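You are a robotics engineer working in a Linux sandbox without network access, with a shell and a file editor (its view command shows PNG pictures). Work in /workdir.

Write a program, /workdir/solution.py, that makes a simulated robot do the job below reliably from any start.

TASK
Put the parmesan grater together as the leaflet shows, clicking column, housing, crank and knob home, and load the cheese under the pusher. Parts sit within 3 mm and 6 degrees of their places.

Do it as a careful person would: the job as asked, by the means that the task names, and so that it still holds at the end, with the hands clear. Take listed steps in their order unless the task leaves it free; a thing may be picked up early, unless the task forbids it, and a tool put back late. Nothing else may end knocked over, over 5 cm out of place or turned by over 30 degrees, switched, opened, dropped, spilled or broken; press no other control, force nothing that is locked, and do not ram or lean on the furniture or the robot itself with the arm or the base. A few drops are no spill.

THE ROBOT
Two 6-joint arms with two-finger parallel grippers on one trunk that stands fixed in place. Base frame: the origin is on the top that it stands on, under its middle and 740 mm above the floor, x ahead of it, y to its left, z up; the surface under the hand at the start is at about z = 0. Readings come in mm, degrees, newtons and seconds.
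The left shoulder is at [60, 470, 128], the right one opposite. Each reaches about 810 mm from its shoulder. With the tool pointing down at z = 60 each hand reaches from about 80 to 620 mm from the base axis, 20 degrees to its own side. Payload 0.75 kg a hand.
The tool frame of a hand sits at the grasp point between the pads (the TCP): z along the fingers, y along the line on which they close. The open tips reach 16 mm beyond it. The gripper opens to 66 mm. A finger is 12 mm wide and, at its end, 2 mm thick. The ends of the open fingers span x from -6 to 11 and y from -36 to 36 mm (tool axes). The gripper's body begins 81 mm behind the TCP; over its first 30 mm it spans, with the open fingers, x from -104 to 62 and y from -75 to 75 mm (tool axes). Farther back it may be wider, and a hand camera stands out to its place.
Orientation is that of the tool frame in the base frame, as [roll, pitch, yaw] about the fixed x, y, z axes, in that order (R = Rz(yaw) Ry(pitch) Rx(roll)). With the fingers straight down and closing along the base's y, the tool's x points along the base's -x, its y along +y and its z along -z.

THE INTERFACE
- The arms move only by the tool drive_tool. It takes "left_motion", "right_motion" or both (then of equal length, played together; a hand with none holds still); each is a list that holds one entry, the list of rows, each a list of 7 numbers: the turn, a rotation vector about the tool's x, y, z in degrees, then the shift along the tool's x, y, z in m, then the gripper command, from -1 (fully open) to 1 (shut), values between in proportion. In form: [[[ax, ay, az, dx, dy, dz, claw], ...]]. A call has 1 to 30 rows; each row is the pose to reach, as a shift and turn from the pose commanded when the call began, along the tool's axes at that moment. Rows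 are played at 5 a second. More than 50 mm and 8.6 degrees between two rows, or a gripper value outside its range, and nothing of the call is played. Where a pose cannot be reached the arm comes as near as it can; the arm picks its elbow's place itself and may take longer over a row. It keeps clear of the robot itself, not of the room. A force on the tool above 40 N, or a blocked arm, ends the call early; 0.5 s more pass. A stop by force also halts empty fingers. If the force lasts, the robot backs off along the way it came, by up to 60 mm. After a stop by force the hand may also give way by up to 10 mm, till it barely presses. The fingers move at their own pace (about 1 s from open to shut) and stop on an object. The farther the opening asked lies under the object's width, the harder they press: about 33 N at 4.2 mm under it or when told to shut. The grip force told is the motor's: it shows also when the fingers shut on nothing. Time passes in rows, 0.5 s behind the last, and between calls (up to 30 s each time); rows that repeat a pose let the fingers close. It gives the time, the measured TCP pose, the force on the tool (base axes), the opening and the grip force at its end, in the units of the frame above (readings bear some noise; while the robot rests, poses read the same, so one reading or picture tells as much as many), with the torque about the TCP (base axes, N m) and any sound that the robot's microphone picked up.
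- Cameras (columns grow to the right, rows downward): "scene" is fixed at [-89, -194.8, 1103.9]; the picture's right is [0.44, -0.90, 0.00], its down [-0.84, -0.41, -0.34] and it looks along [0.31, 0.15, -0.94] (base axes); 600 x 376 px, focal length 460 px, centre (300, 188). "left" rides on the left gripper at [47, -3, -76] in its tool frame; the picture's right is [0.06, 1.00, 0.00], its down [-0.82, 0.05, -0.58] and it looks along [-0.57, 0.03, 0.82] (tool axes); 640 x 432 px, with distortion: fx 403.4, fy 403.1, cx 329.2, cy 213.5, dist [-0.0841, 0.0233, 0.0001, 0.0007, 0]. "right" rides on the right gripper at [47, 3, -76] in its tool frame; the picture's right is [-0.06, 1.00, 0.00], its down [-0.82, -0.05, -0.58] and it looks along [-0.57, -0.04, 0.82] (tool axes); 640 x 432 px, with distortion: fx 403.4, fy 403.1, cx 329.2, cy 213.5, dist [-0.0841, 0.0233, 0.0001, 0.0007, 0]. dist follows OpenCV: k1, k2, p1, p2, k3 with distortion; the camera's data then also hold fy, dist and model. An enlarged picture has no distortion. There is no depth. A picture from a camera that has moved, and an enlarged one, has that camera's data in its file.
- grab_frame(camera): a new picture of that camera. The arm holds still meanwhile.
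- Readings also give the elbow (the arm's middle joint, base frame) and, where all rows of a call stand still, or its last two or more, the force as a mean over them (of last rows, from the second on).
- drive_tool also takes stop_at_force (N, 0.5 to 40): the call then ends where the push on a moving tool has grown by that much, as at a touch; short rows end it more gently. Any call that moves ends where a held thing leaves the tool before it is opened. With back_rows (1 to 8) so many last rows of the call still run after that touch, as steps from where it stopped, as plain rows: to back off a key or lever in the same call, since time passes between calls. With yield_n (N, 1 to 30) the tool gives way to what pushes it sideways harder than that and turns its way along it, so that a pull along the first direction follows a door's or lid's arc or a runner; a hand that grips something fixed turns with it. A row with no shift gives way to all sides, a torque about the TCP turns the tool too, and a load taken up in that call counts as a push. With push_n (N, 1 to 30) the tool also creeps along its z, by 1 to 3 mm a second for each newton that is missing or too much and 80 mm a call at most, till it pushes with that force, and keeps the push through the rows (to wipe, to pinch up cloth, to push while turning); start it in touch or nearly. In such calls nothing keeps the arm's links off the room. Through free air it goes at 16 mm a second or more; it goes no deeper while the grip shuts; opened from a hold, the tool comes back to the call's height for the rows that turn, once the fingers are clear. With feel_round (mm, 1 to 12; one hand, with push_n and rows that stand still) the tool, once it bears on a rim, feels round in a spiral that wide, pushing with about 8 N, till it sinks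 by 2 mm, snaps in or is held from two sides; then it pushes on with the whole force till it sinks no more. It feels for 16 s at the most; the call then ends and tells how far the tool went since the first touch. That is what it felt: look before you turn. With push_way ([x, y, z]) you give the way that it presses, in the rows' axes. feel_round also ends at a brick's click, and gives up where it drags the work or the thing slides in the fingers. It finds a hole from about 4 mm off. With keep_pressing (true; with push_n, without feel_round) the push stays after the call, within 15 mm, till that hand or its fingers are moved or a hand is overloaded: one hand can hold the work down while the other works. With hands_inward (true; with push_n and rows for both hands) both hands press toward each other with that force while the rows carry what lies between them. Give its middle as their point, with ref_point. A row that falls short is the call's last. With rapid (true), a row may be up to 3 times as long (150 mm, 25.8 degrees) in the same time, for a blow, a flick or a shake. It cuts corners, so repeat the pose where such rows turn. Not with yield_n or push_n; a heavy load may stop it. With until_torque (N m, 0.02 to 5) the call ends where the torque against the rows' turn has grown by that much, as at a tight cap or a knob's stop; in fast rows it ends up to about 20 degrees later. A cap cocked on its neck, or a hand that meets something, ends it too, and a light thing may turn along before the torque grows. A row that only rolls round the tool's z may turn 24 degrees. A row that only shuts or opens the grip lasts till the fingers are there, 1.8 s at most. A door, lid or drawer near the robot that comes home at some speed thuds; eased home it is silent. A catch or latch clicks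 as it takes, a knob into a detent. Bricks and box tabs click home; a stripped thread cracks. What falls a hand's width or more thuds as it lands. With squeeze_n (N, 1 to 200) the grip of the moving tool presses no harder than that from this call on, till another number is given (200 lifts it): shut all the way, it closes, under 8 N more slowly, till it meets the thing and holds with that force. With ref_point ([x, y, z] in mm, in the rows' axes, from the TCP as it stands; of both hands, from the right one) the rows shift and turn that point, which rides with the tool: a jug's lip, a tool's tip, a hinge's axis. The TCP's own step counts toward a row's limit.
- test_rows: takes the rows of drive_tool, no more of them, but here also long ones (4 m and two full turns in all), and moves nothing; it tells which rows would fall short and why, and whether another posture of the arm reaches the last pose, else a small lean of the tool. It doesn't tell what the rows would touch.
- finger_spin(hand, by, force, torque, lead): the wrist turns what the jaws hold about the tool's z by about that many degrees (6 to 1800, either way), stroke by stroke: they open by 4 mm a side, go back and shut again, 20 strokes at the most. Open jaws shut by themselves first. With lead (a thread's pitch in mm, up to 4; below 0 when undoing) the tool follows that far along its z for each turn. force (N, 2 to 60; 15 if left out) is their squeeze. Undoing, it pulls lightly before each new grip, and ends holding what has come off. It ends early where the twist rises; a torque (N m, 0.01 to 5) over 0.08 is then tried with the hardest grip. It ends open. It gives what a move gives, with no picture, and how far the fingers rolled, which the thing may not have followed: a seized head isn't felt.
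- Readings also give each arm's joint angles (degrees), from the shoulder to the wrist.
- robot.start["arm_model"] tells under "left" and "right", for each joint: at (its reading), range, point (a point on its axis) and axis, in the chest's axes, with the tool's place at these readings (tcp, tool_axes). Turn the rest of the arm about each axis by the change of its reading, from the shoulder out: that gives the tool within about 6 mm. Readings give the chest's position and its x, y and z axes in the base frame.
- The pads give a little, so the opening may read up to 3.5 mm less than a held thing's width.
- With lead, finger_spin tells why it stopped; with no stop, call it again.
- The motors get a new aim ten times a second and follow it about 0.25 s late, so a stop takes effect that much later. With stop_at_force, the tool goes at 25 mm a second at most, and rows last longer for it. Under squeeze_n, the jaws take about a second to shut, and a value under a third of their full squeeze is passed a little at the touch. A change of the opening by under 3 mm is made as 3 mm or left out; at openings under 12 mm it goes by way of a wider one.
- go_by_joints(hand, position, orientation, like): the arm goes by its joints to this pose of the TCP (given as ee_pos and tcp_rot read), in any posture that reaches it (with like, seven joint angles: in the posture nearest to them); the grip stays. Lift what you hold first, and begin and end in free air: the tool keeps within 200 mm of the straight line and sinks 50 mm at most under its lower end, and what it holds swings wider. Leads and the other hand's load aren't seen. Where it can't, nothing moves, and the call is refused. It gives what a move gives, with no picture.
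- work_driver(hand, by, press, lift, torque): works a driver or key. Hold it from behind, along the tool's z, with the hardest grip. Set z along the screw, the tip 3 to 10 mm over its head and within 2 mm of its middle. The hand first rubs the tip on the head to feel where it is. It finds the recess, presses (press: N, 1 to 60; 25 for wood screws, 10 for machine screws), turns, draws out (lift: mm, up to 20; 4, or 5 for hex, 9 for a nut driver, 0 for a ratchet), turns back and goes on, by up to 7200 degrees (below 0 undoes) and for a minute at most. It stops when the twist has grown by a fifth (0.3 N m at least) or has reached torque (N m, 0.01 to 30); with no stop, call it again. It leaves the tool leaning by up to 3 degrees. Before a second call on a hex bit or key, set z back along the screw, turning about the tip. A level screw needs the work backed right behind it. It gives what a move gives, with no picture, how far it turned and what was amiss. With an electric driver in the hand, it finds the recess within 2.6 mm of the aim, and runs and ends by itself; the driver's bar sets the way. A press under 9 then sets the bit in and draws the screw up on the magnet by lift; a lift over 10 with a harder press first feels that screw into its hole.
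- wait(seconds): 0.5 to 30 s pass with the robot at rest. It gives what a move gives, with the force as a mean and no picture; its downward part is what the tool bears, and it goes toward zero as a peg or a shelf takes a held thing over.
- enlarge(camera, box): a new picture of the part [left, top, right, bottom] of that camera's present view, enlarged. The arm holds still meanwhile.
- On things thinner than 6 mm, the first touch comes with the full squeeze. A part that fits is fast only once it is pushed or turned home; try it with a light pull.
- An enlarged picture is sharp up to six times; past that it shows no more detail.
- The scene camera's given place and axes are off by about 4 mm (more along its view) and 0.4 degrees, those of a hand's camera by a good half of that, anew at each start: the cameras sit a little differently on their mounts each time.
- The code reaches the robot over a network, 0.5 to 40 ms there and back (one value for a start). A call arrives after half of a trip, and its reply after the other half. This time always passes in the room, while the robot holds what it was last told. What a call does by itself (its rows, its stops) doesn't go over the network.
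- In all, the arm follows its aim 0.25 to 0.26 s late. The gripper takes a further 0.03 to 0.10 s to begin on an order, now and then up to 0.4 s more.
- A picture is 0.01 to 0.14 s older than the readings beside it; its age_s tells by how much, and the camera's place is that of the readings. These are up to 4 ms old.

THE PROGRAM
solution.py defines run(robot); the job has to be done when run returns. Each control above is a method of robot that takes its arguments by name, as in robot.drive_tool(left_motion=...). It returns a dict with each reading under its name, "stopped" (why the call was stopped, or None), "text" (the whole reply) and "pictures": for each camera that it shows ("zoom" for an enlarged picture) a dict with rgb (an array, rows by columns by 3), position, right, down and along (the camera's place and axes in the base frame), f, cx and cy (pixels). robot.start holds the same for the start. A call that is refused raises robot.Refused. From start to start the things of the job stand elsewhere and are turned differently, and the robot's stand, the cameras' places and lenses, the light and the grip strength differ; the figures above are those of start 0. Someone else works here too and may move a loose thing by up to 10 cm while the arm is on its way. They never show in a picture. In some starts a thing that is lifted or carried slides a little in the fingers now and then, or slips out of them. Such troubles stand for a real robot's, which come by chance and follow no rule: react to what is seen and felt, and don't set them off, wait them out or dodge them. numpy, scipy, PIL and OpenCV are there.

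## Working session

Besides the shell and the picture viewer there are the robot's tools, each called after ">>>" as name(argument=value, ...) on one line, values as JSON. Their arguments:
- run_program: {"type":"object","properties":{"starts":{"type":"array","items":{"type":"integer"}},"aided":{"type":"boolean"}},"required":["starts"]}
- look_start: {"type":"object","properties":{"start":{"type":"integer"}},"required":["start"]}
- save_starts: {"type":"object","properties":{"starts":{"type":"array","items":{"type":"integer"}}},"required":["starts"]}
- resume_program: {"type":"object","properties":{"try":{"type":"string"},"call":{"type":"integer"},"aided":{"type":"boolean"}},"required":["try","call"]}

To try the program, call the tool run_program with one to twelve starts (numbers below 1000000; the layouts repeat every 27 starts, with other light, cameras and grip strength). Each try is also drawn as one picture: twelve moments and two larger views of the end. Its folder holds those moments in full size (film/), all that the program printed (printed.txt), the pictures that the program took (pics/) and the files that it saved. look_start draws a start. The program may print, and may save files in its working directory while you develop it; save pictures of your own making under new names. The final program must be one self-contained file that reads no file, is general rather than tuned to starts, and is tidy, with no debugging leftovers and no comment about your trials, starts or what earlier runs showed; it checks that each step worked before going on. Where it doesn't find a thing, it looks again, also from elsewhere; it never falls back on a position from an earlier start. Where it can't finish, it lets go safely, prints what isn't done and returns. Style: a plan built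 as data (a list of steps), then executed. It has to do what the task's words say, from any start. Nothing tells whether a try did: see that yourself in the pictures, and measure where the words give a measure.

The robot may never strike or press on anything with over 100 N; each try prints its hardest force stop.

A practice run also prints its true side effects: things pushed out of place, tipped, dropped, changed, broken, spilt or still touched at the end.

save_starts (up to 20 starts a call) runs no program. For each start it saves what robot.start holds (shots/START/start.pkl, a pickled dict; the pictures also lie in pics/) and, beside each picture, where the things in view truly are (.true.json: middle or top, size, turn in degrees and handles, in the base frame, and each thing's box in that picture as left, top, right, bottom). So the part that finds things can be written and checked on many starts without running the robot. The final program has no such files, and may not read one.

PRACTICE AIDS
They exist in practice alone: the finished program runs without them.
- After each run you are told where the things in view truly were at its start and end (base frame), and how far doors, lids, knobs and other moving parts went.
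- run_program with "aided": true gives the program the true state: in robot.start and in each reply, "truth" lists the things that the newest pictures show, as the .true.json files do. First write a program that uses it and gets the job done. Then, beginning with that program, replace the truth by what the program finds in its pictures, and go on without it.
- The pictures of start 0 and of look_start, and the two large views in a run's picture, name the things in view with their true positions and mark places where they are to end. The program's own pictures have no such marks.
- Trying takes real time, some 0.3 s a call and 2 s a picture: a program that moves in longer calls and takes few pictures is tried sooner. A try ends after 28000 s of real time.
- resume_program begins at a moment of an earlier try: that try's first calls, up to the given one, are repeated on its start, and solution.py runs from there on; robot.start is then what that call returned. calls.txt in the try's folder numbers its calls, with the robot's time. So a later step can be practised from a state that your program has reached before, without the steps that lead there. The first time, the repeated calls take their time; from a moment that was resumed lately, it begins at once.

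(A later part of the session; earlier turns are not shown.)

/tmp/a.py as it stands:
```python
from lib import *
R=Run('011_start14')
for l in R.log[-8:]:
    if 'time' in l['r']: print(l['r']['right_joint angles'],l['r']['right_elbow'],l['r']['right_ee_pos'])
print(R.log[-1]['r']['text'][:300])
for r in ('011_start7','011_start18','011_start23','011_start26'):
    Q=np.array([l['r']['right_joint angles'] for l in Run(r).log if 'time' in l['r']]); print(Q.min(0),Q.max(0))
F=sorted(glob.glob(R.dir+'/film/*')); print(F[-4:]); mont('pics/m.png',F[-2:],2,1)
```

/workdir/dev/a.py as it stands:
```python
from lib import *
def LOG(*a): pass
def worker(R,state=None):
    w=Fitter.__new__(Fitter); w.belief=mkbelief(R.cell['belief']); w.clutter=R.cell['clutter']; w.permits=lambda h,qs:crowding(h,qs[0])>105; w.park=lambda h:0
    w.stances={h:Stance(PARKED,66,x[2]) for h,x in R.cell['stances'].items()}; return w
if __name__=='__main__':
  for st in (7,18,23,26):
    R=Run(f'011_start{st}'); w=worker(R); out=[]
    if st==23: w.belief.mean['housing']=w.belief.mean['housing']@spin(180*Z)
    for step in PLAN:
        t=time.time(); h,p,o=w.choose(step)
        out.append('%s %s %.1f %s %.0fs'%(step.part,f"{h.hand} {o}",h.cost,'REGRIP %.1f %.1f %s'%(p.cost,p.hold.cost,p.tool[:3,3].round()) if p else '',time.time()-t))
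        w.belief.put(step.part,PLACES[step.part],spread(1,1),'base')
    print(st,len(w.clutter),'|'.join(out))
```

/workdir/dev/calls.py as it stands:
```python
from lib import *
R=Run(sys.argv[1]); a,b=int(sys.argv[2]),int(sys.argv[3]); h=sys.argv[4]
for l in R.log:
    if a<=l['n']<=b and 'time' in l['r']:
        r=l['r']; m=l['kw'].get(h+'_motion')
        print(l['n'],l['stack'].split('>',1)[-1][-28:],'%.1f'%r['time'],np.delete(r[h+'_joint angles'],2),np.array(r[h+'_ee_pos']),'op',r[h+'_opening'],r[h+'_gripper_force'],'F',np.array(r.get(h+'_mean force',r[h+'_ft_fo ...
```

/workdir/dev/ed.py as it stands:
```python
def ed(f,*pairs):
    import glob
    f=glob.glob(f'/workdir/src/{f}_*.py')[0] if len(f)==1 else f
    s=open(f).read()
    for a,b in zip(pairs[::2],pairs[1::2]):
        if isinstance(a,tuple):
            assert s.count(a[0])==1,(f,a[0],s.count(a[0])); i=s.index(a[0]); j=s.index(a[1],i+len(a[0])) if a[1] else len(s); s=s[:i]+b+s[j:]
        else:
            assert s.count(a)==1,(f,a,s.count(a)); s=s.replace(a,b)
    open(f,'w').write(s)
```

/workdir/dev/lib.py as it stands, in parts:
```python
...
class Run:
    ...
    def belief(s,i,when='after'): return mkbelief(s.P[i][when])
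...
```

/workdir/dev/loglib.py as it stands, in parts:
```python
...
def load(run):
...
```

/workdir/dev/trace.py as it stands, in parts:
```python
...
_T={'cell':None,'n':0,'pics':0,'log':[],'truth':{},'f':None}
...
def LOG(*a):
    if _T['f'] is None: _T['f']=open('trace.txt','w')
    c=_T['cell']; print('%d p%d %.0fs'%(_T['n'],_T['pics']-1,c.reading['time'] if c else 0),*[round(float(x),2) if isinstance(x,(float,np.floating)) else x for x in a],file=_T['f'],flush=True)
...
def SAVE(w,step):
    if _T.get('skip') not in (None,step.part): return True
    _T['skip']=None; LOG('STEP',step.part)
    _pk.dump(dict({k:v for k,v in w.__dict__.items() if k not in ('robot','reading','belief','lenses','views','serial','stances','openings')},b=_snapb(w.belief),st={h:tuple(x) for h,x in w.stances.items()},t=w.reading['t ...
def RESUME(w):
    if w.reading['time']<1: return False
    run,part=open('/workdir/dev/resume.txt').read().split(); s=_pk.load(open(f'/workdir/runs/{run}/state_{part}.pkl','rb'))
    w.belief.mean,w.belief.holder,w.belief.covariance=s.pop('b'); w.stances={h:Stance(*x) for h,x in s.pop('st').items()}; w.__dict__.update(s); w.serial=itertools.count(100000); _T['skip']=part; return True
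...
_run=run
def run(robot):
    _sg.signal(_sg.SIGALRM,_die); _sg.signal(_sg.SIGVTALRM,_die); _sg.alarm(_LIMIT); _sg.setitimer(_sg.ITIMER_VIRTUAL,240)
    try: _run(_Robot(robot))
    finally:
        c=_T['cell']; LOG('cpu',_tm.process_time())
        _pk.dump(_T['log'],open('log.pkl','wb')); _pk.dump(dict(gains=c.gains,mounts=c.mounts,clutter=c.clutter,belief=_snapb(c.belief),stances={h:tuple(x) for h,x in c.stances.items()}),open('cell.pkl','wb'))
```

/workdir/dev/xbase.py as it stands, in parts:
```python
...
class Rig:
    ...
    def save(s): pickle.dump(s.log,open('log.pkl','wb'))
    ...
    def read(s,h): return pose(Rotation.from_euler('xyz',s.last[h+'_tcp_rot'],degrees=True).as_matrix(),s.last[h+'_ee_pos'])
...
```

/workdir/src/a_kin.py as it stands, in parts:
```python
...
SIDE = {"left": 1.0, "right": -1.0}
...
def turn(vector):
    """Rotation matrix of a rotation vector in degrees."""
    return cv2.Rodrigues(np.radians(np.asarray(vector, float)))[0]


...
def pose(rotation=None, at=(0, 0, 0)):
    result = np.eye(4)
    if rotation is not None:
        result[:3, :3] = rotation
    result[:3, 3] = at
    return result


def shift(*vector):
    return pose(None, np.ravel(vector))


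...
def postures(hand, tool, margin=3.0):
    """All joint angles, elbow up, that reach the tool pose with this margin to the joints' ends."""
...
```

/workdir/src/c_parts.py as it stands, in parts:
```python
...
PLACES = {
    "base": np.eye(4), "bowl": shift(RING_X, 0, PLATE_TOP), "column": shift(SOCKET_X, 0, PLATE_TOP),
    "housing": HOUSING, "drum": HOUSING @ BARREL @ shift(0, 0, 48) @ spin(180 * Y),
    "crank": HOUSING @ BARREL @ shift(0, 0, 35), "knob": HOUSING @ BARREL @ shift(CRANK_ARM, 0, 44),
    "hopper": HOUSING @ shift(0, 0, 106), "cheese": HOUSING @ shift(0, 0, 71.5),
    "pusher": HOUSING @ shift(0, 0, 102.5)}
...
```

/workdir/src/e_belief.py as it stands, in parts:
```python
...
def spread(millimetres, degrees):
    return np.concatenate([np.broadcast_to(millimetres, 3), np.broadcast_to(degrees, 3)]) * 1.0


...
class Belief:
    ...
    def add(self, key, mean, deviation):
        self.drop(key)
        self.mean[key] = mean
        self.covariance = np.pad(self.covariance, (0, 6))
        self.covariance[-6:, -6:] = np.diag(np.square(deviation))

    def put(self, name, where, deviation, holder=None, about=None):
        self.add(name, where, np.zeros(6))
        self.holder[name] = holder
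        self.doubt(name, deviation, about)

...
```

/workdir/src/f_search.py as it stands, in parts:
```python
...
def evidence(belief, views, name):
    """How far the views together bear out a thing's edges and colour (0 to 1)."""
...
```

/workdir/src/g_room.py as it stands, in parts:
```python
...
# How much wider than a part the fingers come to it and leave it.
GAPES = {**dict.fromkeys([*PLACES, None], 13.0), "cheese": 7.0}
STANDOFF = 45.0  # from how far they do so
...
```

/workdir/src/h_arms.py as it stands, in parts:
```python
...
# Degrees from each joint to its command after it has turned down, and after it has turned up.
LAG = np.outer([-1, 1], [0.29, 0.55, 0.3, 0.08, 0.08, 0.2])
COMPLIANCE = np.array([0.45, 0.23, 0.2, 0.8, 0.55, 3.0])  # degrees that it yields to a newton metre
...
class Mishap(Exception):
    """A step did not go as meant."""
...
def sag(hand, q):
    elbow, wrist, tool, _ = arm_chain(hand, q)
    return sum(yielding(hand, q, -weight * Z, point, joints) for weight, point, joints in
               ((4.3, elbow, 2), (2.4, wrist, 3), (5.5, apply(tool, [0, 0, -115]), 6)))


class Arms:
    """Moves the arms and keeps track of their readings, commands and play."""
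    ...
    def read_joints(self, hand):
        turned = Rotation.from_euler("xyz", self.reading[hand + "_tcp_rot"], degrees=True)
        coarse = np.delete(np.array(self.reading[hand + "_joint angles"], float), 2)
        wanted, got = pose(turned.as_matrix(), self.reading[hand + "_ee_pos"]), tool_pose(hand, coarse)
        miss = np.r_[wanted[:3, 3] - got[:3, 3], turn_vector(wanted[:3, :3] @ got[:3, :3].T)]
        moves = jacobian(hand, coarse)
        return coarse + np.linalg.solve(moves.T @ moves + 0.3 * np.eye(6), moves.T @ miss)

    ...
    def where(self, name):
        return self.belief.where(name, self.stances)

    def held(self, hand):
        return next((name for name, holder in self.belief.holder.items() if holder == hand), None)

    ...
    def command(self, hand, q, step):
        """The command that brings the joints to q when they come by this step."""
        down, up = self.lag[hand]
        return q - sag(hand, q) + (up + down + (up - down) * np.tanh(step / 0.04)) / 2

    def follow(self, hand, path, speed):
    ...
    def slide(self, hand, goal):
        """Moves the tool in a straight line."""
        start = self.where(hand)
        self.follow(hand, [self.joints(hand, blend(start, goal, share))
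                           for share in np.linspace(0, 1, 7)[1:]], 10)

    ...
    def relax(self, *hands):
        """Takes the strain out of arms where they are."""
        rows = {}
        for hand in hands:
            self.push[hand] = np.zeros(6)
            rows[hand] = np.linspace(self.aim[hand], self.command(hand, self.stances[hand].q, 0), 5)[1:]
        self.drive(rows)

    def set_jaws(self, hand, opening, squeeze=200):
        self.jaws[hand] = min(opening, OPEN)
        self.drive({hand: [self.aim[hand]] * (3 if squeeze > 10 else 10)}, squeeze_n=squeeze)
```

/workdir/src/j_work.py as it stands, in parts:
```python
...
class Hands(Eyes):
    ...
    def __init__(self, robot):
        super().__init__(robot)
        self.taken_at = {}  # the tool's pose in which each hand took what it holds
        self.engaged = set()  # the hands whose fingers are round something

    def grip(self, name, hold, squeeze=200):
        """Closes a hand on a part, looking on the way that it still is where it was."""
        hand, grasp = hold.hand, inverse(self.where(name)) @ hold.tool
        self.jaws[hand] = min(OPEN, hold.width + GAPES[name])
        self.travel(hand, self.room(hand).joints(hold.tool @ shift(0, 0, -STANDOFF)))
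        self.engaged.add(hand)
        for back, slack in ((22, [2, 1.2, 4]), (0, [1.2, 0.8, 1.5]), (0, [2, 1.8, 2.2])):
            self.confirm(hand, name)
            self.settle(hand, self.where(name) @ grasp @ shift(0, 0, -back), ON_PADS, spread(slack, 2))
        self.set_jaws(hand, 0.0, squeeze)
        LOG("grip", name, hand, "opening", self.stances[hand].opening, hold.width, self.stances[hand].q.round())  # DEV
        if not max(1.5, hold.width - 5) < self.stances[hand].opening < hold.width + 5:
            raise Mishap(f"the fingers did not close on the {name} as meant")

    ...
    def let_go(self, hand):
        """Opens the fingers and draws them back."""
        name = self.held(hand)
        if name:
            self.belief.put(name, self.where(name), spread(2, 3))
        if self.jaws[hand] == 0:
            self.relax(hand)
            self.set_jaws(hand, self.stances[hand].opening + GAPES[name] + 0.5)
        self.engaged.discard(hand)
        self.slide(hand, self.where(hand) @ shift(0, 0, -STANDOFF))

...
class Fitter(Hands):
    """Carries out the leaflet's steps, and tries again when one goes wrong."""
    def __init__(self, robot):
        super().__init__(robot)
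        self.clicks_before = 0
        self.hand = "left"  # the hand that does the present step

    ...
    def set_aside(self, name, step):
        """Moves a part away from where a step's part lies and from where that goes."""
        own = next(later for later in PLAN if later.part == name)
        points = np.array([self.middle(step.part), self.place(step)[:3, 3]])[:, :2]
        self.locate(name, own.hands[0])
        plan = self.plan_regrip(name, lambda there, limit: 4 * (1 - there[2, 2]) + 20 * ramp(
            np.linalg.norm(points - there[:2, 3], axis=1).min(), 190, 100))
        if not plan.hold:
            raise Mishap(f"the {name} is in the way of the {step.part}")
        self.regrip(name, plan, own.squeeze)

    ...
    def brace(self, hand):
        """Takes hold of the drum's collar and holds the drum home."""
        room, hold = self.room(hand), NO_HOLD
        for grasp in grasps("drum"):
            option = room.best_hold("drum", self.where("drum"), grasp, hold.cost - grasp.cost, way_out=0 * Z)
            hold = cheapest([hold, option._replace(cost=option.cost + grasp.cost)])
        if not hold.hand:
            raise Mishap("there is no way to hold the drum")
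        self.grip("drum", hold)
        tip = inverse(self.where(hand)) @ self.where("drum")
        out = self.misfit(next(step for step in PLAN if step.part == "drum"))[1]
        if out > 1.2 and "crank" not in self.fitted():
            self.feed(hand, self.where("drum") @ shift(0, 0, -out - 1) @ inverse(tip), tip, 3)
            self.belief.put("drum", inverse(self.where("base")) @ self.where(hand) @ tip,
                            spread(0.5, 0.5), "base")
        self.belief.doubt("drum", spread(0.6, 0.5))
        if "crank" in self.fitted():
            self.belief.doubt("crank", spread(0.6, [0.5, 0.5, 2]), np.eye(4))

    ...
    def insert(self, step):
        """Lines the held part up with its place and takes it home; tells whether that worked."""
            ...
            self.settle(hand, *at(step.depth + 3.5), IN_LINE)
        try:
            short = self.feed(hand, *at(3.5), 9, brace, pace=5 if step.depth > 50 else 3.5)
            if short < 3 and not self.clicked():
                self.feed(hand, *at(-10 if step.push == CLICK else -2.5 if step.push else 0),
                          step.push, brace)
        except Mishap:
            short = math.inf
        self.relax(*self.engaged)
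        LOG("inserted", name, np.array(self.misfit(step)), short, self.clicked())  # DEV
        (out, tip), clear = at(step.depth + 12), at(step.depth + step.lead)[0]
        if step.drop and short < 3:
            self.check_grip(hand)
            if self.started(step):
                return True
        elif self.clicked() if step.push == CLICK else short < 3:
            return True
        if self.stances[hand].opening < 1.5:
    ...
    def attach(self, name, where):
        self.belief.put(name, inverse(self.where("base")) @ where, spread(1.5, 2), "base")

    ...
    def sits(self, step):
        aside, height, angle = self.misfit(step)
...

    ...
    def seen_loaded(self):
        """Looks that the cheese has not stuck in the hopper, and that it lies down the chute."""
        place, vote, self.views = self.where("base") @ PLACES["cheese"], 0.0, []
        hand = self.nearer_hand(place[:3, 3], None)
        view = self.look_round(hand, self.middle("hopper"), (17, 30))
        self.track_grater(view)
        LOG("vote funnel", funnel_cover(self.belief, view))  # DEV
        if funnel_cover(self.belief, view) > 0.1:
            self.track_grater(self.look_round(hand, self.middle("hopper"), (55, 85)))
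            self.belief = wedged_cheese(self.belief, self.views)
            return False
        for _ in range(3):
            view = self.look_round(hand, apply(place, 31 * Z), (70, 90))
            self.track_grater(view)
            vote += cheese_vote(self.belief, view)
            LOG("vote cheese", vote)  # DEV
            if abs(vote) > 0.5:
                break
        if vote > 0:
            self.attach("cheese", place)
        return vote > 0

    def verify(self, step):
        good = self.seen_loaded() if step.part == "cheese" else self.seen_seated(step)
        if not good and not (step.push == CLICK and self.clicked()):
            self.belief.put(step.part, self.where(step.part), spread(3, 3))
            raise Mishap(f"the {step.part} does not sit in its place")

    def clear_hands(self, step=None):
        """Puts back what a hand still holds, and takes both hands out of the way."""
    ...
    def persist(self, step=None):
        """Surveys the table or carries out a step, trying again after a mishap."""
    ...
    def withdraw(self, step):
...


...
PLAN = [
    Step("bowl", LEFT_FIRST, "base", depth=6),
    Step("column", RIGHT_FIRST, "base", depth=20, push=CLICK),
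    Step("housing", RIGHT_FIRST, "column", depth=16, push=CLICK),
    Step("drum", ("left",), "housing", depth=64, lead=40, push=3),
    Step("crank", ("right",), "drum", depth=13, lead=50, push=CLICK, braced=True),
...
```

```bash
cd /workdir; for s in 77 59; do n=$(grep "inserted cheese" runs/020_start$s/trace.txt | head -1 | cut -d' ' -f1); grep -E "fit cheese" runs/020_start$s/trace.txt; awk -v a=$((n-4)) -v b=$((n+9)) '$1>=a && $1<=b' runs/020_start$s/trace.txt | cut -c1-200; (cd dev; python calls.py 020_start$s $((n-3)) $((n+6)) left); echo; done
```

```text
483 p134 737s fit cheese 3.35 pad [-0.63  7.27  1.17] z [ 0.01 -0.48  0.88] y [ 1.    0.01 -0.01]
501 p139 760s feed left 2.99 F 0.0 [-1.01  1.33  0.32  0.2 ] []
502 p139 761s feed left 0.99 F 0.0 [-0.64  1.35  0.31  0.17] []
503 p139 762s feed left 2.41 F 0.0 [-0.63  1.42  0.24  0.24] []
504 p139 763s feed left 0.35 F 0.0 [-1.43  0.68  0.05  0.27] []
505 p139 764s inserted cheese [ 2.96 40.74  0.6 ] 0.99 False
506 p140 764s track p140 left cheese True HELD [0.94 0.88 0.84] slip [-0.04 -0.03  0.09] [0.06 0.08 0.22] [-0.76 -2.11  1.4 ]
513 p141 782s track p141 left base False [0.31 0.25 0.96] [-1.06 -0.52  0.41]
513 p141 782s track p141 left hopper False [0.04 0.95 0.61] [ 70.07 -83.4  -26.06]
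513 p141 782s track p141 left drum True [0.57 0.61 0.94] [-0.84 -0.48  0.57]
513 p141 782s track p141 left base False [0.3  0.26 0.96] [-1.12 -0.55  0.41]
513 p141 782s track p141 left housing False [0.43 0.41 0.74] [-0.43 -0.61  0.76]
513 p141 782s track p141 left bowl False [0.05 0.37 0.04] [-0.13 -0.5   0.85]
513 p141 782s track p141 left column False [0.   0.21 0.99] [-0.23 -0.46  0.35]
513 p141 782s vote funnel 0.0
502 semble>fit>insert>feed>drive 760.7 [  74.8   13.7   75.9  -25.9   80.3 -109.6] [264.7  45.  230.3] op 30.3 5.9 F [  3.7 -10.4   3.5] (2, array([-0. , -0. ,  0. , -1.1,  0.1,  1.8,  1. ]))
503 semble>fit>insert>feed>drive 761.6 [  74.8   13.7   76.4  -26.    79.9 -109.3] [264.6  45.1 228.2] op 30.3 6.3 F [  3.9 -11.4   3.8] (2, array([-0. , -0. ,  0. , -1. ,  0. ,  1.8,  1. ]))
504 semble>fit>insert>feed>drive 762.6 [  74.8   13.8   76.6  -26.2   79.5 -108.9] [265.2  44.3 226.1] op 30.3 5.8 F [0.7 0.2 3.7] (2, array([ 1.2, -0.4,  0.5, -4.9,  1.7, 11.3,  1. ]))
505 emble>fit>insert>relax>drive 764.1 [  74.8   13.9   76.7  -26.    79.1 -109. ] [264.8  43.2 225.5] op 30.3 6.5 F [ 1.9 -7.5  2.7] (4, array([-0.8,  0.3, -0.6,  5. , -1. , -6.2,  1. ]))
507 emble>fit>let_go>relax>drive 765.6 [  74.8   13.8   76.7  -26.    79.3 -109. ] [264.5  44.1 225.5] op 30.3 6.3 F [ 0.5 -2.6 -1.1] (4, array([-0.3, -0.1,  0.1, -0.5,  1.1,  0.4,  1. ]))
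508 le>fit>let_go>set_jaws>drive 767.2 [  74.8   13.8   76.7  -26.    79.4 -109. ] [264.6  44.2 225.7] op 40.7 0.1 F [-0.39 -0.5  -1.25] (3, array([ 0. ,  0. ,  0. ,  0. ,  0. ,  0. , -0.3]))
509 it>let_go>slide>follow>drive 769.1 [  77.6   12.6   71.2  -26.    87.  -109.6] [242.3  47.7 263. ] op 40.7 0.0 F [ 0.1  0.  -4.5] (7, array([ -0.6,   0.2,   0.3,  -0.6,   0.5, -51.8,  -0.3]))
510 and>park>travel>follow>drive 772.3 [  77.6   12.5   71.1  -26.    87.  -109.6] [241.9  47.4 264.2] op 40.7 0.0 F [ 0.8 -1.1 -4.4] 
511 _to_view>travel>follow>drive 779.3 [ 85.7 -22.5  94.4 -32.6  86.1  18.1] [188.9 188.3 365.4] op 41.4 0.0 F [ 1.4 -0.3  3.5] (30, array([ -15.5,   -6.8, -125.3,  -17. , -128.7, -111.9,   -1. ]))

442 p133 663s fit cheese 2.87 pad [-15.79   0.87  12.87] z [ 0.86  0.   -0.5 ] y [-0.   -1.   -0.01]
460 p138 686s feed left 6.74 F 0.0 [ 0.11  0.39  0.05 -0.1 ] []
461 p138 687s feed left 3.95 F 0.0 [-0.28  0.22  0.05 -0.09] []
462 p138 688s feed left -0.12 F 0.0 [-0.56 -0.26  0.05 -0.11] []
463 p138 689s feed left -1.7 F 0.0 [-0.4  -0.17  0.11 -0.14] []
464 p138 690s inserted cheese [ 0.2  35.48  0.49] -0.12 False
465 p139 690s track p139 left cheese True HELD [0.91 0.85 0.8 ] slip [ 0.14  0.05 -0.13] [-0.46  0.61 -0.19] [ 2.   -0.84 -0.95]
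471 p140 700s track p140 right base True [0.61 0.41 0.99] [-0.98  5.09  0.33]
471 p140 700s track p140 right base True [0.62 0.41 0.99] [-1.03  5.09  0.33]
471 p140 700s track p140 right hopper False [0.18 1.   0.02] [  -8.24 -423.29  -84.42]
471 p140 700s track p140 right housing True [0.73 0.48 0.96] [-0.08 -1.24  0.47]
471 p140 700s track p140 right crank True [0.66 0.68 0.92] [-0.28  0.01 -0.89]
471 p140 700s track p140 right bowl True [0.56 0.39 0.76] [ 0.53 -0.61  0.52]
471 p140 700s track p140 right knob False [0.27 1.   1.  ] [-0.17  0.1  -0.22]
471 p140 700s track p140 right column True [0.66 0.24 0.98] [-0.29 -1.07  0.39]
471 p140 700s vote funnel 0.03
473 p141 707s track p141 right base True [0.85 0.31 0.95] [-1.01  4.92  0.34]
473 p141 707s track p141 right hopper False [0.24 1.   0.02] [  -8.17 -424.33  -83.44]
473 p141 707s track p141 right base True [0.84 0.31 0.88] [-0.84  5.6   0.31]
473 p141 707s track p141 right bowl True [0.52 0.61 0.98] [ 0.44 -0.64  0.51]
473 p141 707s track p141 right housing True [0.77 0.37 0.98] [-0.02 -1.24  0.45]
473 p141 707s track p141 right crank True [0.55 0.29 0.67] [-0.09  0.04 -0.95]
473 p141 707s track p141 right knob True [0.59 0.5  0.98] [-0.43 -0.2  -0.26]
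473 p141 707s track p141 right drum True [0.99 0.16 0.95] [ 0.31 -0.18 -0.03]
473 p141 707s vote cheese 1.0
473 p141 707s STEP pusher
461 semble>fit>insert>feed>drive 687.0 [61.6 33.1 42.2 10.2 80.8 -9.2] [307.2 -60.4 243.4] op 30.4 6.7 F [  9.3 -18.2   6.3] (2, array([-0.2,  0. , -0.1,  0.9,  0.9,  1.6,  1. ]))
462 semble>fit>insert>feed>drive 687.9 [61.6 32.9 43.4 10.2 79.9 -9.2] [307.8 -60.5 239.3] op 30.4 7.3 F [  9.  -18.8   6.6] (2, array([-0.1, -0. , -0.1,  1.8,  0.6,  3.5,  1. ]))
463 semble>fit>insert>feed>drive 688.8 [61.6 32.5 45.  10.2 78.6 -9.2] [307.8 -60.3 234.2] op 30.4 6.9 F [  8.8 -16.3   6.8] (2, array([ 0.2, -0. , -0.1,  2.1,  0. ,  4.8,  1. ]))
464 emble>fit>insert>relax>drive 690.1 [61.6 32.4 45.9 10.2 78.2 -9.2] [307.7 -59.9 230.4] op 30.4 6.4 F [-5.   7.2 -6.7] (4, array([ 0.1,  0.6, -0. ,  0.5, -1.8,  7.5,  1. ]))
466 emble>fit>let_go>relax>drive 691.6 [61.6 32.4 46.6 10.2 77.4 -9.2] [308.2 -60.8 227. ] op 30.4 7.1 F [  7.2 -13.2   4.5] (4, array([ 0. ,  0.3, -0.1,  2. ,  0.4,  3.2,  1. ]))
467 le>fit>let_go>set_jaws>drive 693.2 [61.5 31.8 46.7 10.2 77.3 -9.2] [308.  -60.  232.2] op 41.8 0.1 F [ 2.76 -4.47  1.91] (3, array([ 0. ,  0. ,  0. ,  0. ,  0. ,  0. , -0.3]))
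468 it>let_go>slide>follow>drive 695.1 [61.3 28.8 44.7 10.3 82.6 -9. ] [300.  -41.7 268.3] op 41.8 0.0 F [-0.1  0.9 -5.6] (7, array([ -0.2,  -1.5,   0.4,  -2.5,  -3.6, -54.8,  -0.3]))
469 and>park>travel>follow>drive 698.5 [ 24.8 -15.   90.    0.3  99.8  -0.2] [320.4 348.2 312.4] op 41.8 0.1 F [ 6.7 -3.6  4.7] (14, array([ -19.4,   18.9,  -44.5,  305.5,  129.8, -204.3,   -0.3]))
470 _to_view>travel>follow>drive 700.5 [ 24.8 -15.1  90.1   0.3  99.8  -0.2] [320.1 348.4 312. ] op 41.8 0.0 F [ 5.7 -4.   4.4] 
```

```bash
cd /workdir/dev && cat > lag.py <<'E'
from a import *
D=[]
for k,r in enumerate(sorted(glob.glob('/workdir/runs/019_*')+glob.glob('/workdir/runs/020_*'))):
    L=pickle.load(open(r+'/log.pkl','rb')); aim={}; last={}; cnt={}
    for l in L:
        if 'time' not in l['r'] or l['name'] not in ('drive_tool','go_by_joints'): continue
        for h in SIDE:
            w=Arms.__new__(Arms); w.reading=l['r']; q=w.read_joints(h); moved=False
            if l['name']=='go_by_joints' and l['kw']['hand']==h:
                aim[h]=pose(Rotation.from_euler('xyz',l['kw']['orientation'],degrees=True).as_matrix(),l['kw']['position']); cnt[h]=0
            elif h+'_motion' in l['kw'] and h in aim:
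                m=np.array(l['kw'][h+'_motion'][0][-1]); aim[h]=aim[h]@pose(turn(m[:3]),m[3:6]*1000); cnt[h]+=1
                if l['r']['stopped']: del aim[h]
                elif 'settle' in l['stack'] or 'nudge' in l['stack'] or l['stack'].endswith('travel>follow>drive') and len(l['kw'][h+'_motion'][0])<30:
                    c=min(postures(h,aim[h],-8),key=lambda c:abs(c-q).sum(),default=None)
                    if c is not None: D.append(np.r_[k,h=='left',cnt[h],q,q-last[h],c-q+sag(h,q),'travel' in l['stack']])
            last[h]=q
D=np.array(D); np.save('/tmp/lag.npy',D)
for j in (1,2):
  print('joint',j)
  for lo,hi in ((20,42),(42,50),(50,60),(60,75),(75,90),(90,110),(110,150)):
    o=[]
    for tr in (0,1):
      for s in (-1,1):
        m=(D[:,5]>=lo)&(D[:,5]<hi)&(s*D[:,9+j]>0.3)&(D[:,21]==tr); x=D[m,15+j]
        o.append('%5.2f±%.2f(%3d)'%(np.median(x),1.48*np.median(abs(x-np.median(x))),len(x)) if len(x) else '-')
    print(lo,hi,*o)
E
python lag.py; cat ../src/a_kin.py | sed -n 1,155p
```

```text
joint 1
20 42 -1.31±0.00(  1)  0.67±0.22(  4) -  0.55±0.27( 11)
42 50 -0.86±0.20( 16)  0.71±0.16(  6) -0.88±0.35(  6)  0.71±0.30( 26)
50 60 -0.84±0.21( 59)  0.55±0.24( 12) -0.82±0.24( 14)  0.53±0.40( 44)
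60 75 -0.82±0.18( 38)  0.69±0.21( 34) -0.82±0.14( 26)  0.58±0.22( 78)
75 90 -0.90±0.21(  6)  0.58±0.14(109) -0.57±0.15(220)  0.54±0.15(231)
90 110 -0.78±0.09(  9)  0.52±0.16(146) -0.43±0.15(380)  0.47±0.16(502)
110 150 -0.56±0.21( 16)  0.42±0.17(295) -0.41±0.31(162)  0.40±0.14(168)
joint 2
20 42 -0.56±0.57(  6)  0.28±0.24(  6) -0.06±0.77( 10) -
42 50 -0.69±0.48( 11)  0.11±0.37( 40) -0.48±0.74( 24)  0.13±0.36(  8)
50 60 -0.38±0.35( 19)  0.27±0.33(108) -0.33±0.49( 40)  0.15±0.40( 17)
60 75 -0.72±0.33( 21)  0.38±0.28(134) -0.49±0.43( 71)  0.41±0.24( 31)
75 90 -0.56±0.27( 83)  0.29±0.24( 73) -0.48±0.30(235)  0.42±0.15(213)
90 110 -0.66±0.21( 88)  0.38±0.20( 95) -0.57±0.21(376)  0.29±0.21(506)
110 150 -0.59±0.15( 91)  0.37±0.16(232) -0.46±0.20( 61)  0.38±0.17(267)
import copy
import itertools
import math
import re
from collections import namedtuple
from functools import cached_property, lru_cache

import cv2
import numpy as np
from scipy.spatial.transform import Rotation

# ----------------------------------------------------------------------------------------------
# Poses (4 x 4, millimetres and degrees) and the arms' kinematics
# ----------------------------------------------------------------------------------------------
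X, Y, Z = np.eye(3)
SIDE = {"left": 1.0, "right": -1.0}
OTHER = {"left": "right", "right": "left"}
UPPER_ARM, FOREARM, HAND_LENGTH = np.array([59.55, 0.0, 300.0]), 300.0, 199.8
JOINT_LOW = np.array([-175.0, -104.0, 2.0, -175.0, -105.0, -175.0])
JOINT_HIGH = np.array([175.0, 70.0, 178.0, 175.0, 126.0, 175.0])


def unit(v):
    v = np.asarray(v, float)
    return v / np.maximum(np.linalg.norm(v, axis=-1, keepdims=True), 1e-12)


def norm(v):
    return float(np.linalg.norm(v))


def turn(vector):
    """Rotation matrix of a rotation vector in degrees."""
    return cv2.Rodrigues(np.radians(np.asarray(vector, float)))[0]


def turn_vector(matrix):
    return Rotation.from_matrix(matrix[:3, :3]).as_rotvec(degrees=True)


def pose(rotation=None, at=(0, 0, 0)):
    result = np.eye(4)
    if rotation is not None:
        result[:3, :3] = rotation
    result[:3, 3] = at
    return result


def shift(*vector):
    return pose(None, np.ravel(vector))


def spin(vector):
    return pose(turn(vector))


def inverse(t):
    return pose(t[:3, :3].T, -t[:3, :3].T @ t[:3, 3])


def apply(t, points):
    return np.asarray(points, float) @ t[:3, :3].T + t[:3, 3]


def angle_between(a, b):
    return math.degrees(math.acos(max(-1.0, min(1.0, float(np.dot(unit(a), unit(b)))))))


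def gap(a, b, point=(0, 0, 0)):
    """Distance (at a point of the body) and angle between two poses."""
    cosine = (np.sum(a[:3, :3] * b[:3, :3]) - 1) / 2
    return norm(apply(a, point) - apply(b, point)), math.degrees(math.acos(max(-1, min(1, cosine))))


def blend(a, b, share):
    step = turn_vector(a[:3, :3].T @ b[:3, :3])
    return pose(a[:3, :3] @ turn(step * share), a[:3, 3] + share * (b[:3, 3] - a[:3, 3]))


def frame(z, y, at=(0, 0, 0)):
    """The pose with this z axis whose y axis lies nearest to y."""
    z = unit(z)
    x = unit(np.cross(y, z))
    return pose(np.column_stack([x, np.cross(z, x), z]), at)


def adjoint(t):
    """Maps a small shift and turn given in the frame t to the frame that t is given in."""
    result = np.kron(np.eye(2), t[:3, :3])
    result[:3, 3:] = np.radians(np.cross(t[:3, 3], t[:3, :3].T)).T
    return result


def about_y(degrees):
    c, s = math.cos(math.radians(degrees)), math.sin(math.radians(degrees))
    return np.array([[c, 0, s], [0, 1, 0], [-s, 0, c]])


def about_z(degrees):
    c, s = math.cos(math.radians(degrees)), math.sin(math.radians(degrees))
    return np.array([[c, -s, 0], [s, c, 0], [0, 0, 1]])


def shoulder(hand):
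    return np.array([60.0, 470.0 * SIDE[hand], 128.0])


def arm_chain(hand, q):
    """Elbow, wrist, tool pose and the six joint axes at joint angles q."""
    sign = -SIDE[hand]
    waist = about_z(sign * q[0])
    fore = waist @ about_y(q[1] + q[2])
    rolled = fore @ about_z(sign * q[3])
    tool = rolled @ about_y(q[4]) @ about_z(sign * q[5])
    elbow = shoulder(hand) + waist @ about_y(q[1]) @ UPPER_ARM
    wrist = elbow + FOREARM * fore[:, 2]
    axes = np.array([sign * Z, waist[:, 1], waist[:, 1], sign * fore[:, 2], rolled[:, 1],
                     sign * tool[:, 2]])
    return elbow, wrist, pose(tool, wrist + HAND_LENGTH * tool[:, 2]), axes


def tool_pose(hand, q):
    return arm_chain(hand, q)[2]


def jacobian(hand, q):
    """Shift (mm) and turn (degrees) of the tool, in base axes, for a degree of each joint."""
    elbow, wrist, tool, axes = arm_chain(hand, q)
    pivots = np.array([shoulder(hand), shoulder(hand), elbow, wrist, wrist, wrist])
    return np.vstack([np.radians(np.cross(axes, tool[:3, 3] - pivots)).T, axes.T])


def postures(hand, tool, margin=3.0):
    """All joint angles, elbow up, that reach the tool pose with this margin to the joints' ends."""
    sign = -SIDE[hand]
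    reach = tool[:3, 3] - HAND_LENGTH * tool[:3, 2] - shoulder(hand)
    upper, span = norm(UPPER_ARM), norm(reach)
    bend = (span ** 2 - upper ** 2 - FOREARM ** 2) / (2 * upper * FOREARM)
    if not -0.95 < bend < 0.985:
        return []
    bend = math.acos(bend)
    lean = (math.atan2(math.hypot(reach[0], reach[1]), reach[2])
            - math.atan2(FOREARM * math.sin(bend), upper + FOREARM * math.cos(bend)))
    crook = math.atan2(UPPER_ARM[0], UPPER_ARM[2])
    yaw, q2, q3 = np.degrees([math.atan2(reach[1], reach[0]), lean - crook, bend + crook])
    m = (about_z(yaw) @ about_y(q2 + q3)).T @ tool[:3, :3]
    found = []
    for flip in (1, -1):
        q4 = math.atan2(flip * m[1, 2], flip * m[0, 2])
        q5 = flip * math.acos(max(-1.0, min(1.0, m[2, 2])))
        q6 = math.atan2(flip * m[2, 1], -flip * m[2, 0])
        q = np.array([sign * yaw, q2, q3, *np.degrees([sign * q4, q5, sign * q6])])
        if np.all(q > JOINT_LOW + margin) and np.all(q < JOINT_HIGH - margin):
            found.append(q)
    return found
```

```bash
cd /workdir/dev && cat > lag2.py <<'E'
from a import *
D=np.load('/tmp/lag.npy'); S=np.array([sag('left',d[3:9]) for d in D])
for j in range(6):
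  for s in (-1,1):
    m=(s*D[:,9+j]>0.3); A=np.column_stack([np.ones(m.sum()),S[m,j]]); y=D[m,15+j]; w=np.ones(len(y))
    for _ in range(8):
        c=np.linalg.lstsq(A*w[:,None],y*w,rcond=None)[0]; e=y-A@c; w=1/np.sqrt(1+(e/0.2)**2)
    print(j,s,c,'mad',round(1.48*np.median(abs(e)),3),'const',np.median(y).round(2),round(1.48*np.median(abs(y-np.median(y))),3),'sag range',np.percentile(S[m,j],[5,50,95]))
# elbow residual at stretched postures by count since anchor, and by run
e=D[:,17]-np.where(D[:,11]>0,0.35,-0.55); m=(abs(D[:,11])>0.3)&(D[:,5]<62)
for lo,hi in ((0,20),(20,50),(50,100),(100,150),(150,400)):
    k=m&(D[:,2]>=lo)&(D[:,2]<hi); print(lo,hi,k.sum(),e[k].mean().round(2),e[k].std().round(2))
for r in range(17):
    for h in (0,1):
        k=(D[:,0]==r)&(D[:,1]==h)&(abs(D[:,11])>0.3)
        print(r,h,*['%5.2f±%.2f(%2d)'%(np.median(e[k&mm]),e[k&mm].std(),(k&mm).sum()) if (k&mm).any() else '-' for mm in (D[:,5]<62,D[:,5]>80)],end=' | ')
    print()
E
python lag2.py 2>/dev/null
```

```text
0 -1 [-0.31  0.  ] mad 0.15 const -0.31 0.15 sag range [0. 0. 0.]
0 1 [0.28 0.  ] mad 0.156 const 0.28 0.154 sag range [0. 0. 0.]
1 -1 [-0.12 -0.69] mad 0.176 const -0.52 0.237 sag range [0.36 0.48 1.08]
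1 1 [0.16 0.43] mad 0.152 const 0.49 0.176 sag range [0.43 0.79 1.12]
2 -1 [-0.37 -0.43] mad 0.249 const -0.55 0.249 sag range [0.35 0.47 0.51]
2 1 [ 0.4 -0.1] mad 0.21 const 0.35 0.211 sag range [0.33 0.46 0.51]
3 -1 [-0.11 -0.45] mad 0.161 const -0.13 0.171 sag range [-0.17  0.    0.24]
3 1 [ 0.15 -0.52] mad 0.174 const 0.19 0.189 sag range [-0.24 -0.1   0.16]
4 -1 [-0.14 -0.14] mad 0.209 const -0.14 0.207 sag range [-0.16  0.01  0.12]
4 1 [ 0.1  -0.28] mad 0.197 const 0.11 0.2 sag range [-0.16  0.02  0.1 ]
5 -1 [-0.33  0.  ] mad 0.24 const -0.33 0.24 sag range [-0.  0.  0.]
5 1 [0.33 0.  ] mad 0.234 const 0.32 0.235 sag range [-0.  0.  0.]
0 20 35 -0.01 0.34
20 50 29 -0.04 0.5
50 100 64 -0.1 0.47
100 150 59 0.07 0.49
150 400 145 0.03 0.52
0 0 -0.05±0.64(23) -0.04±0.23(101) | 0 1 -0.41±0.47( 3) -0.08±0.28(74) | 
1 0  0.15±0.54( 7) -0.02±0.22(76) | 1 1  0.26±0.32( 5)  0.05±0.23(49) | 
2 0 -0.04±0.51(24) -0.03±0.28(61) | 2 1 -0.16±0.31( 8)  0.03±0.24(51) | 
3 0 -0.10±0.23( 4)  0.02±0.25(97) | 3 1  0.41±0.47( 7)  0.06±0.27(60) | 
4 0 -0.15±0.47(14) -0.10±0.25(64) | 4 1 -0.16±0.23( 7) -0.01±0.20(50) | 
5 0 -0.50±0.32( 7) -0.03±0.17(98) | 5 1 -0.22±0.49(13) -0.03±0.16(76) | 
6 0  0.19±0.65(14)  0.04±0.24(71) | 6 1 -0.03±0.47(11)  0.01±0.34(66) | 
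7 0 -0.13±0.42(17)  0.02±0.20(72) | 7 1  0.01±0.05( 2) -0.08±0.12(46) | 
8 0  0.37±0.45( 7)  0.11±0.23(58) | 8 1  0.40±0.36(11) -0.01±0.18(58) | 
9 0  0.07±0.27( 5)  0.14±0.19(81) | 9 1 -0.15±0.35( 9)  0.05±0.21(50) | 
10 0  0.41±0.48( 9)  0.21±0.23(71) | 10 1 -0.02±0.37(11) -0.08±0.24(55) | 
11 0 -0.19±0.35(18)  0.00±0.21(78) | 11 1  0.44±0.27( 8)  0.03±0.20(47) | 
12 0 -0.30±0.25(15) -0.12±0.16(60) | 12 1  0.10±0.42( 6)  0.03±0.17(50) | 
13 0  0.09±0.41(10)  0.02±0.16(71) | 13 1 -0.13±0.23( 6) -0.06±0.20(54) | 
14 0 -0.14±0.42(16) -0.07±0.14(68) | 14 1  0.06±0.55(10)  0.00±0.19(50) | 
15 0 -0.06±0.32( 9)  0.11±0.26(74) | 15 1 -0.14±0.35( 5) -0.01±0.27(52) | 
16 0 -0.21±0.25(10)  0.02±0.23(58) | 16 1  0.61±0.00( 1)  0.01±0.21(83) | 
```

```bash
cd /workdir && cat > /tmp/e.py <<'E'
import sys; sys.path.insert(0,'/workdir/dev')
from ed import ed
ed('g','''{**dict.fromkeys([*PLACES, None], 13.0), "cheese": 7.0}''','''{**dict.fromkeys(PLACES, 13.0), "cheese": 7.0}''')
ed('h','''LAG = np.outer([-1, 1], [0.29, 0.55, 0.3, 0.08, 0.08, 0.2])''',
'''LAG = np.array([[-0.3, -0.62, -0.5, -0.08, -0.08, -0.2], [0.3, 0.5, 0.3, 0.08, 0.08, 0.2]])''',
'''        down, up = self.lag[hand]
        return q - sag(hand, q) + (up + down + (up - down) * np.tanh(step / 0.04)) / 2
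''','''        (down, up), droop = self.lag[hand], sag(hand, q)
        friction = (up - down) / 2
        friction[1] += 0.5 * (abs(droop[1]) - 0.75)  # the shoulder's grows with its load
        return q - droop + (up + down) / 2 + friction * np.tanh(step / 0.04)
''')
ed('j','''self.engaged = set()  # the hands whose fingers are round something''','''self.engaged = {}  # the part that a hand's fingers are round''',
'''        self.engaged.add(hand)
''','''        self.engaged[hand] = name
''',
('''        """Opens the fingers and draws them back."""''','''        self.slide(hand, self.where(hand) @ shift(0, 0, -STANDOFF))'''),
'''        """Opens the fingers, without leaving them spread against anything, and draws them back."""
        name = self.engaged[hand]
        if self.held(hand):
            self.belief.put(name, self.where(name), spread(2, 3))
        if self.jaws[hand] == 0:
            self.relax(hand)
            self.set_jaws(hand, self.stances[hand].opening + GAPES[name] + 0.5)
            if name == "cheese" or self.stances[hand].opening < self.jaws[hand] - 2:
                LOG("narrow", name, self.stances[hand].opening, self.jaws[hand])  # DEV
                self.set_jaws(hand, max(self.stances[hand].opening - 3.5, 8))
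        del self.engaged[hand]
''',
'''        self.relax(*self.engaged)
''','''        if step.push or short >= 3:
            self.relax(*self.engaged)
''',
'''        self.clicks_before = 0
''','''        self.done = set()  # the parts that have been seen or heard to be in their places
        self.clicks_before = 0
''',
'''        if vote > 0:
            self.attach("cheese", place)
        return vote > 0
''','''        if vote > 0:
            self.attach("cheese", place)
        LOG("vote hopper", evidence(self.belief, self.views, "hopper"))  # DEV
        if evidence(self.belief, self.views, "hopper") < 0.25 or not self.sits(STEPS["hopper"]):
            self.done.discard("hopper")
        return vote > 0
''',
'''next(later for later in PLAN if later.part == name)''','''STEPS[name]''',
'''next(step for step in PLAN if step.part == "drum")''','''STEPS["drum"]''',
'''            raise Mishap(f"the {step.part} does not sit in its place")
''','''            raise Mishap(f"the {step.part} does not sit in its place")
        self.done.add(step.part)
''',
('''

def run(robot):''',None),'''STEPS = {step.part: step for step in PLAN}


def run(robot):
    fitter, step = Fitter(robot), None
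    going = RESUME(fitter) or fitter.persist()
    for _ in range(2 * len(PLAN)):
        pending = [step for step in PLAN if step.part not in fitter.done]
        if not pending or not going:
            break
        step = pending[0]
        SAVE(fitter, step)  # DEV
        going = fitter.persist(step)
    fitter.withdraw(step)
    left = [step.part for step in PLAN if step.part not in fitter.done]
    print("Not done: " + ", ".join(left) if left else "The grater is put together and loaded.")
''')
ed('/workdir/dev/trace.py',"""    if _T.get('skip') not in (None,step.part): return True
""","")
E
python /tmp/e.py; grep -n "let_go" src/*.py; grep -H MISHAP runs/020*/trace.txt | grep -v start77 | cut -c10-250;  grep -H -E "inserted" runs/020*/trace.txt | awk '{print $1,$5}' | cut -c10- | sed 's/trace.txt:[0-9]*//' | uniq -c | awk '$1>1'
```

```text
src/j_work.py:83:    def let_go(self, hand):
src/j_work.py:104:        self.let_go(hand)
src/j_work.py:366:            self.let_go(brace)
src/j_work.py:392:            self.let_go(OTHER[hand])
src/j_work.py:397:        self.let_go(hand)
src/j_work.py:480:            self.let_go(hand)
start57/trace.txt:290 p83 419s MISHAP the crank is no longer where it was confirm assemble>fetch>take>grip>confirm
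start59/trace.txt:305 p92 452s MISHAP the knob is no longer where it was confirm assemble>fetch>take>grip>confirm
start61/trace.txt:446 p123 690s MISHAP the hopper is no longer where it was confirm assemble>fetch>take>grip>confirm
start62/trace.txt:454 p117 647s MISHAP the hopper is no longer where it was confirm assemble>fetch>take>grip>confirm
```

```bash
cd /workdir && cat src/*.py dev/trace.py > solution.py; python -m pyflakes solution.py 2>&1 | head; python -c "import ast;ast.parse(open('solution.py').read())"; tail -110 /tmp/mem.log | sort -n | tail -1
```

```text
python3.13: No module named pyflakes
3227
```

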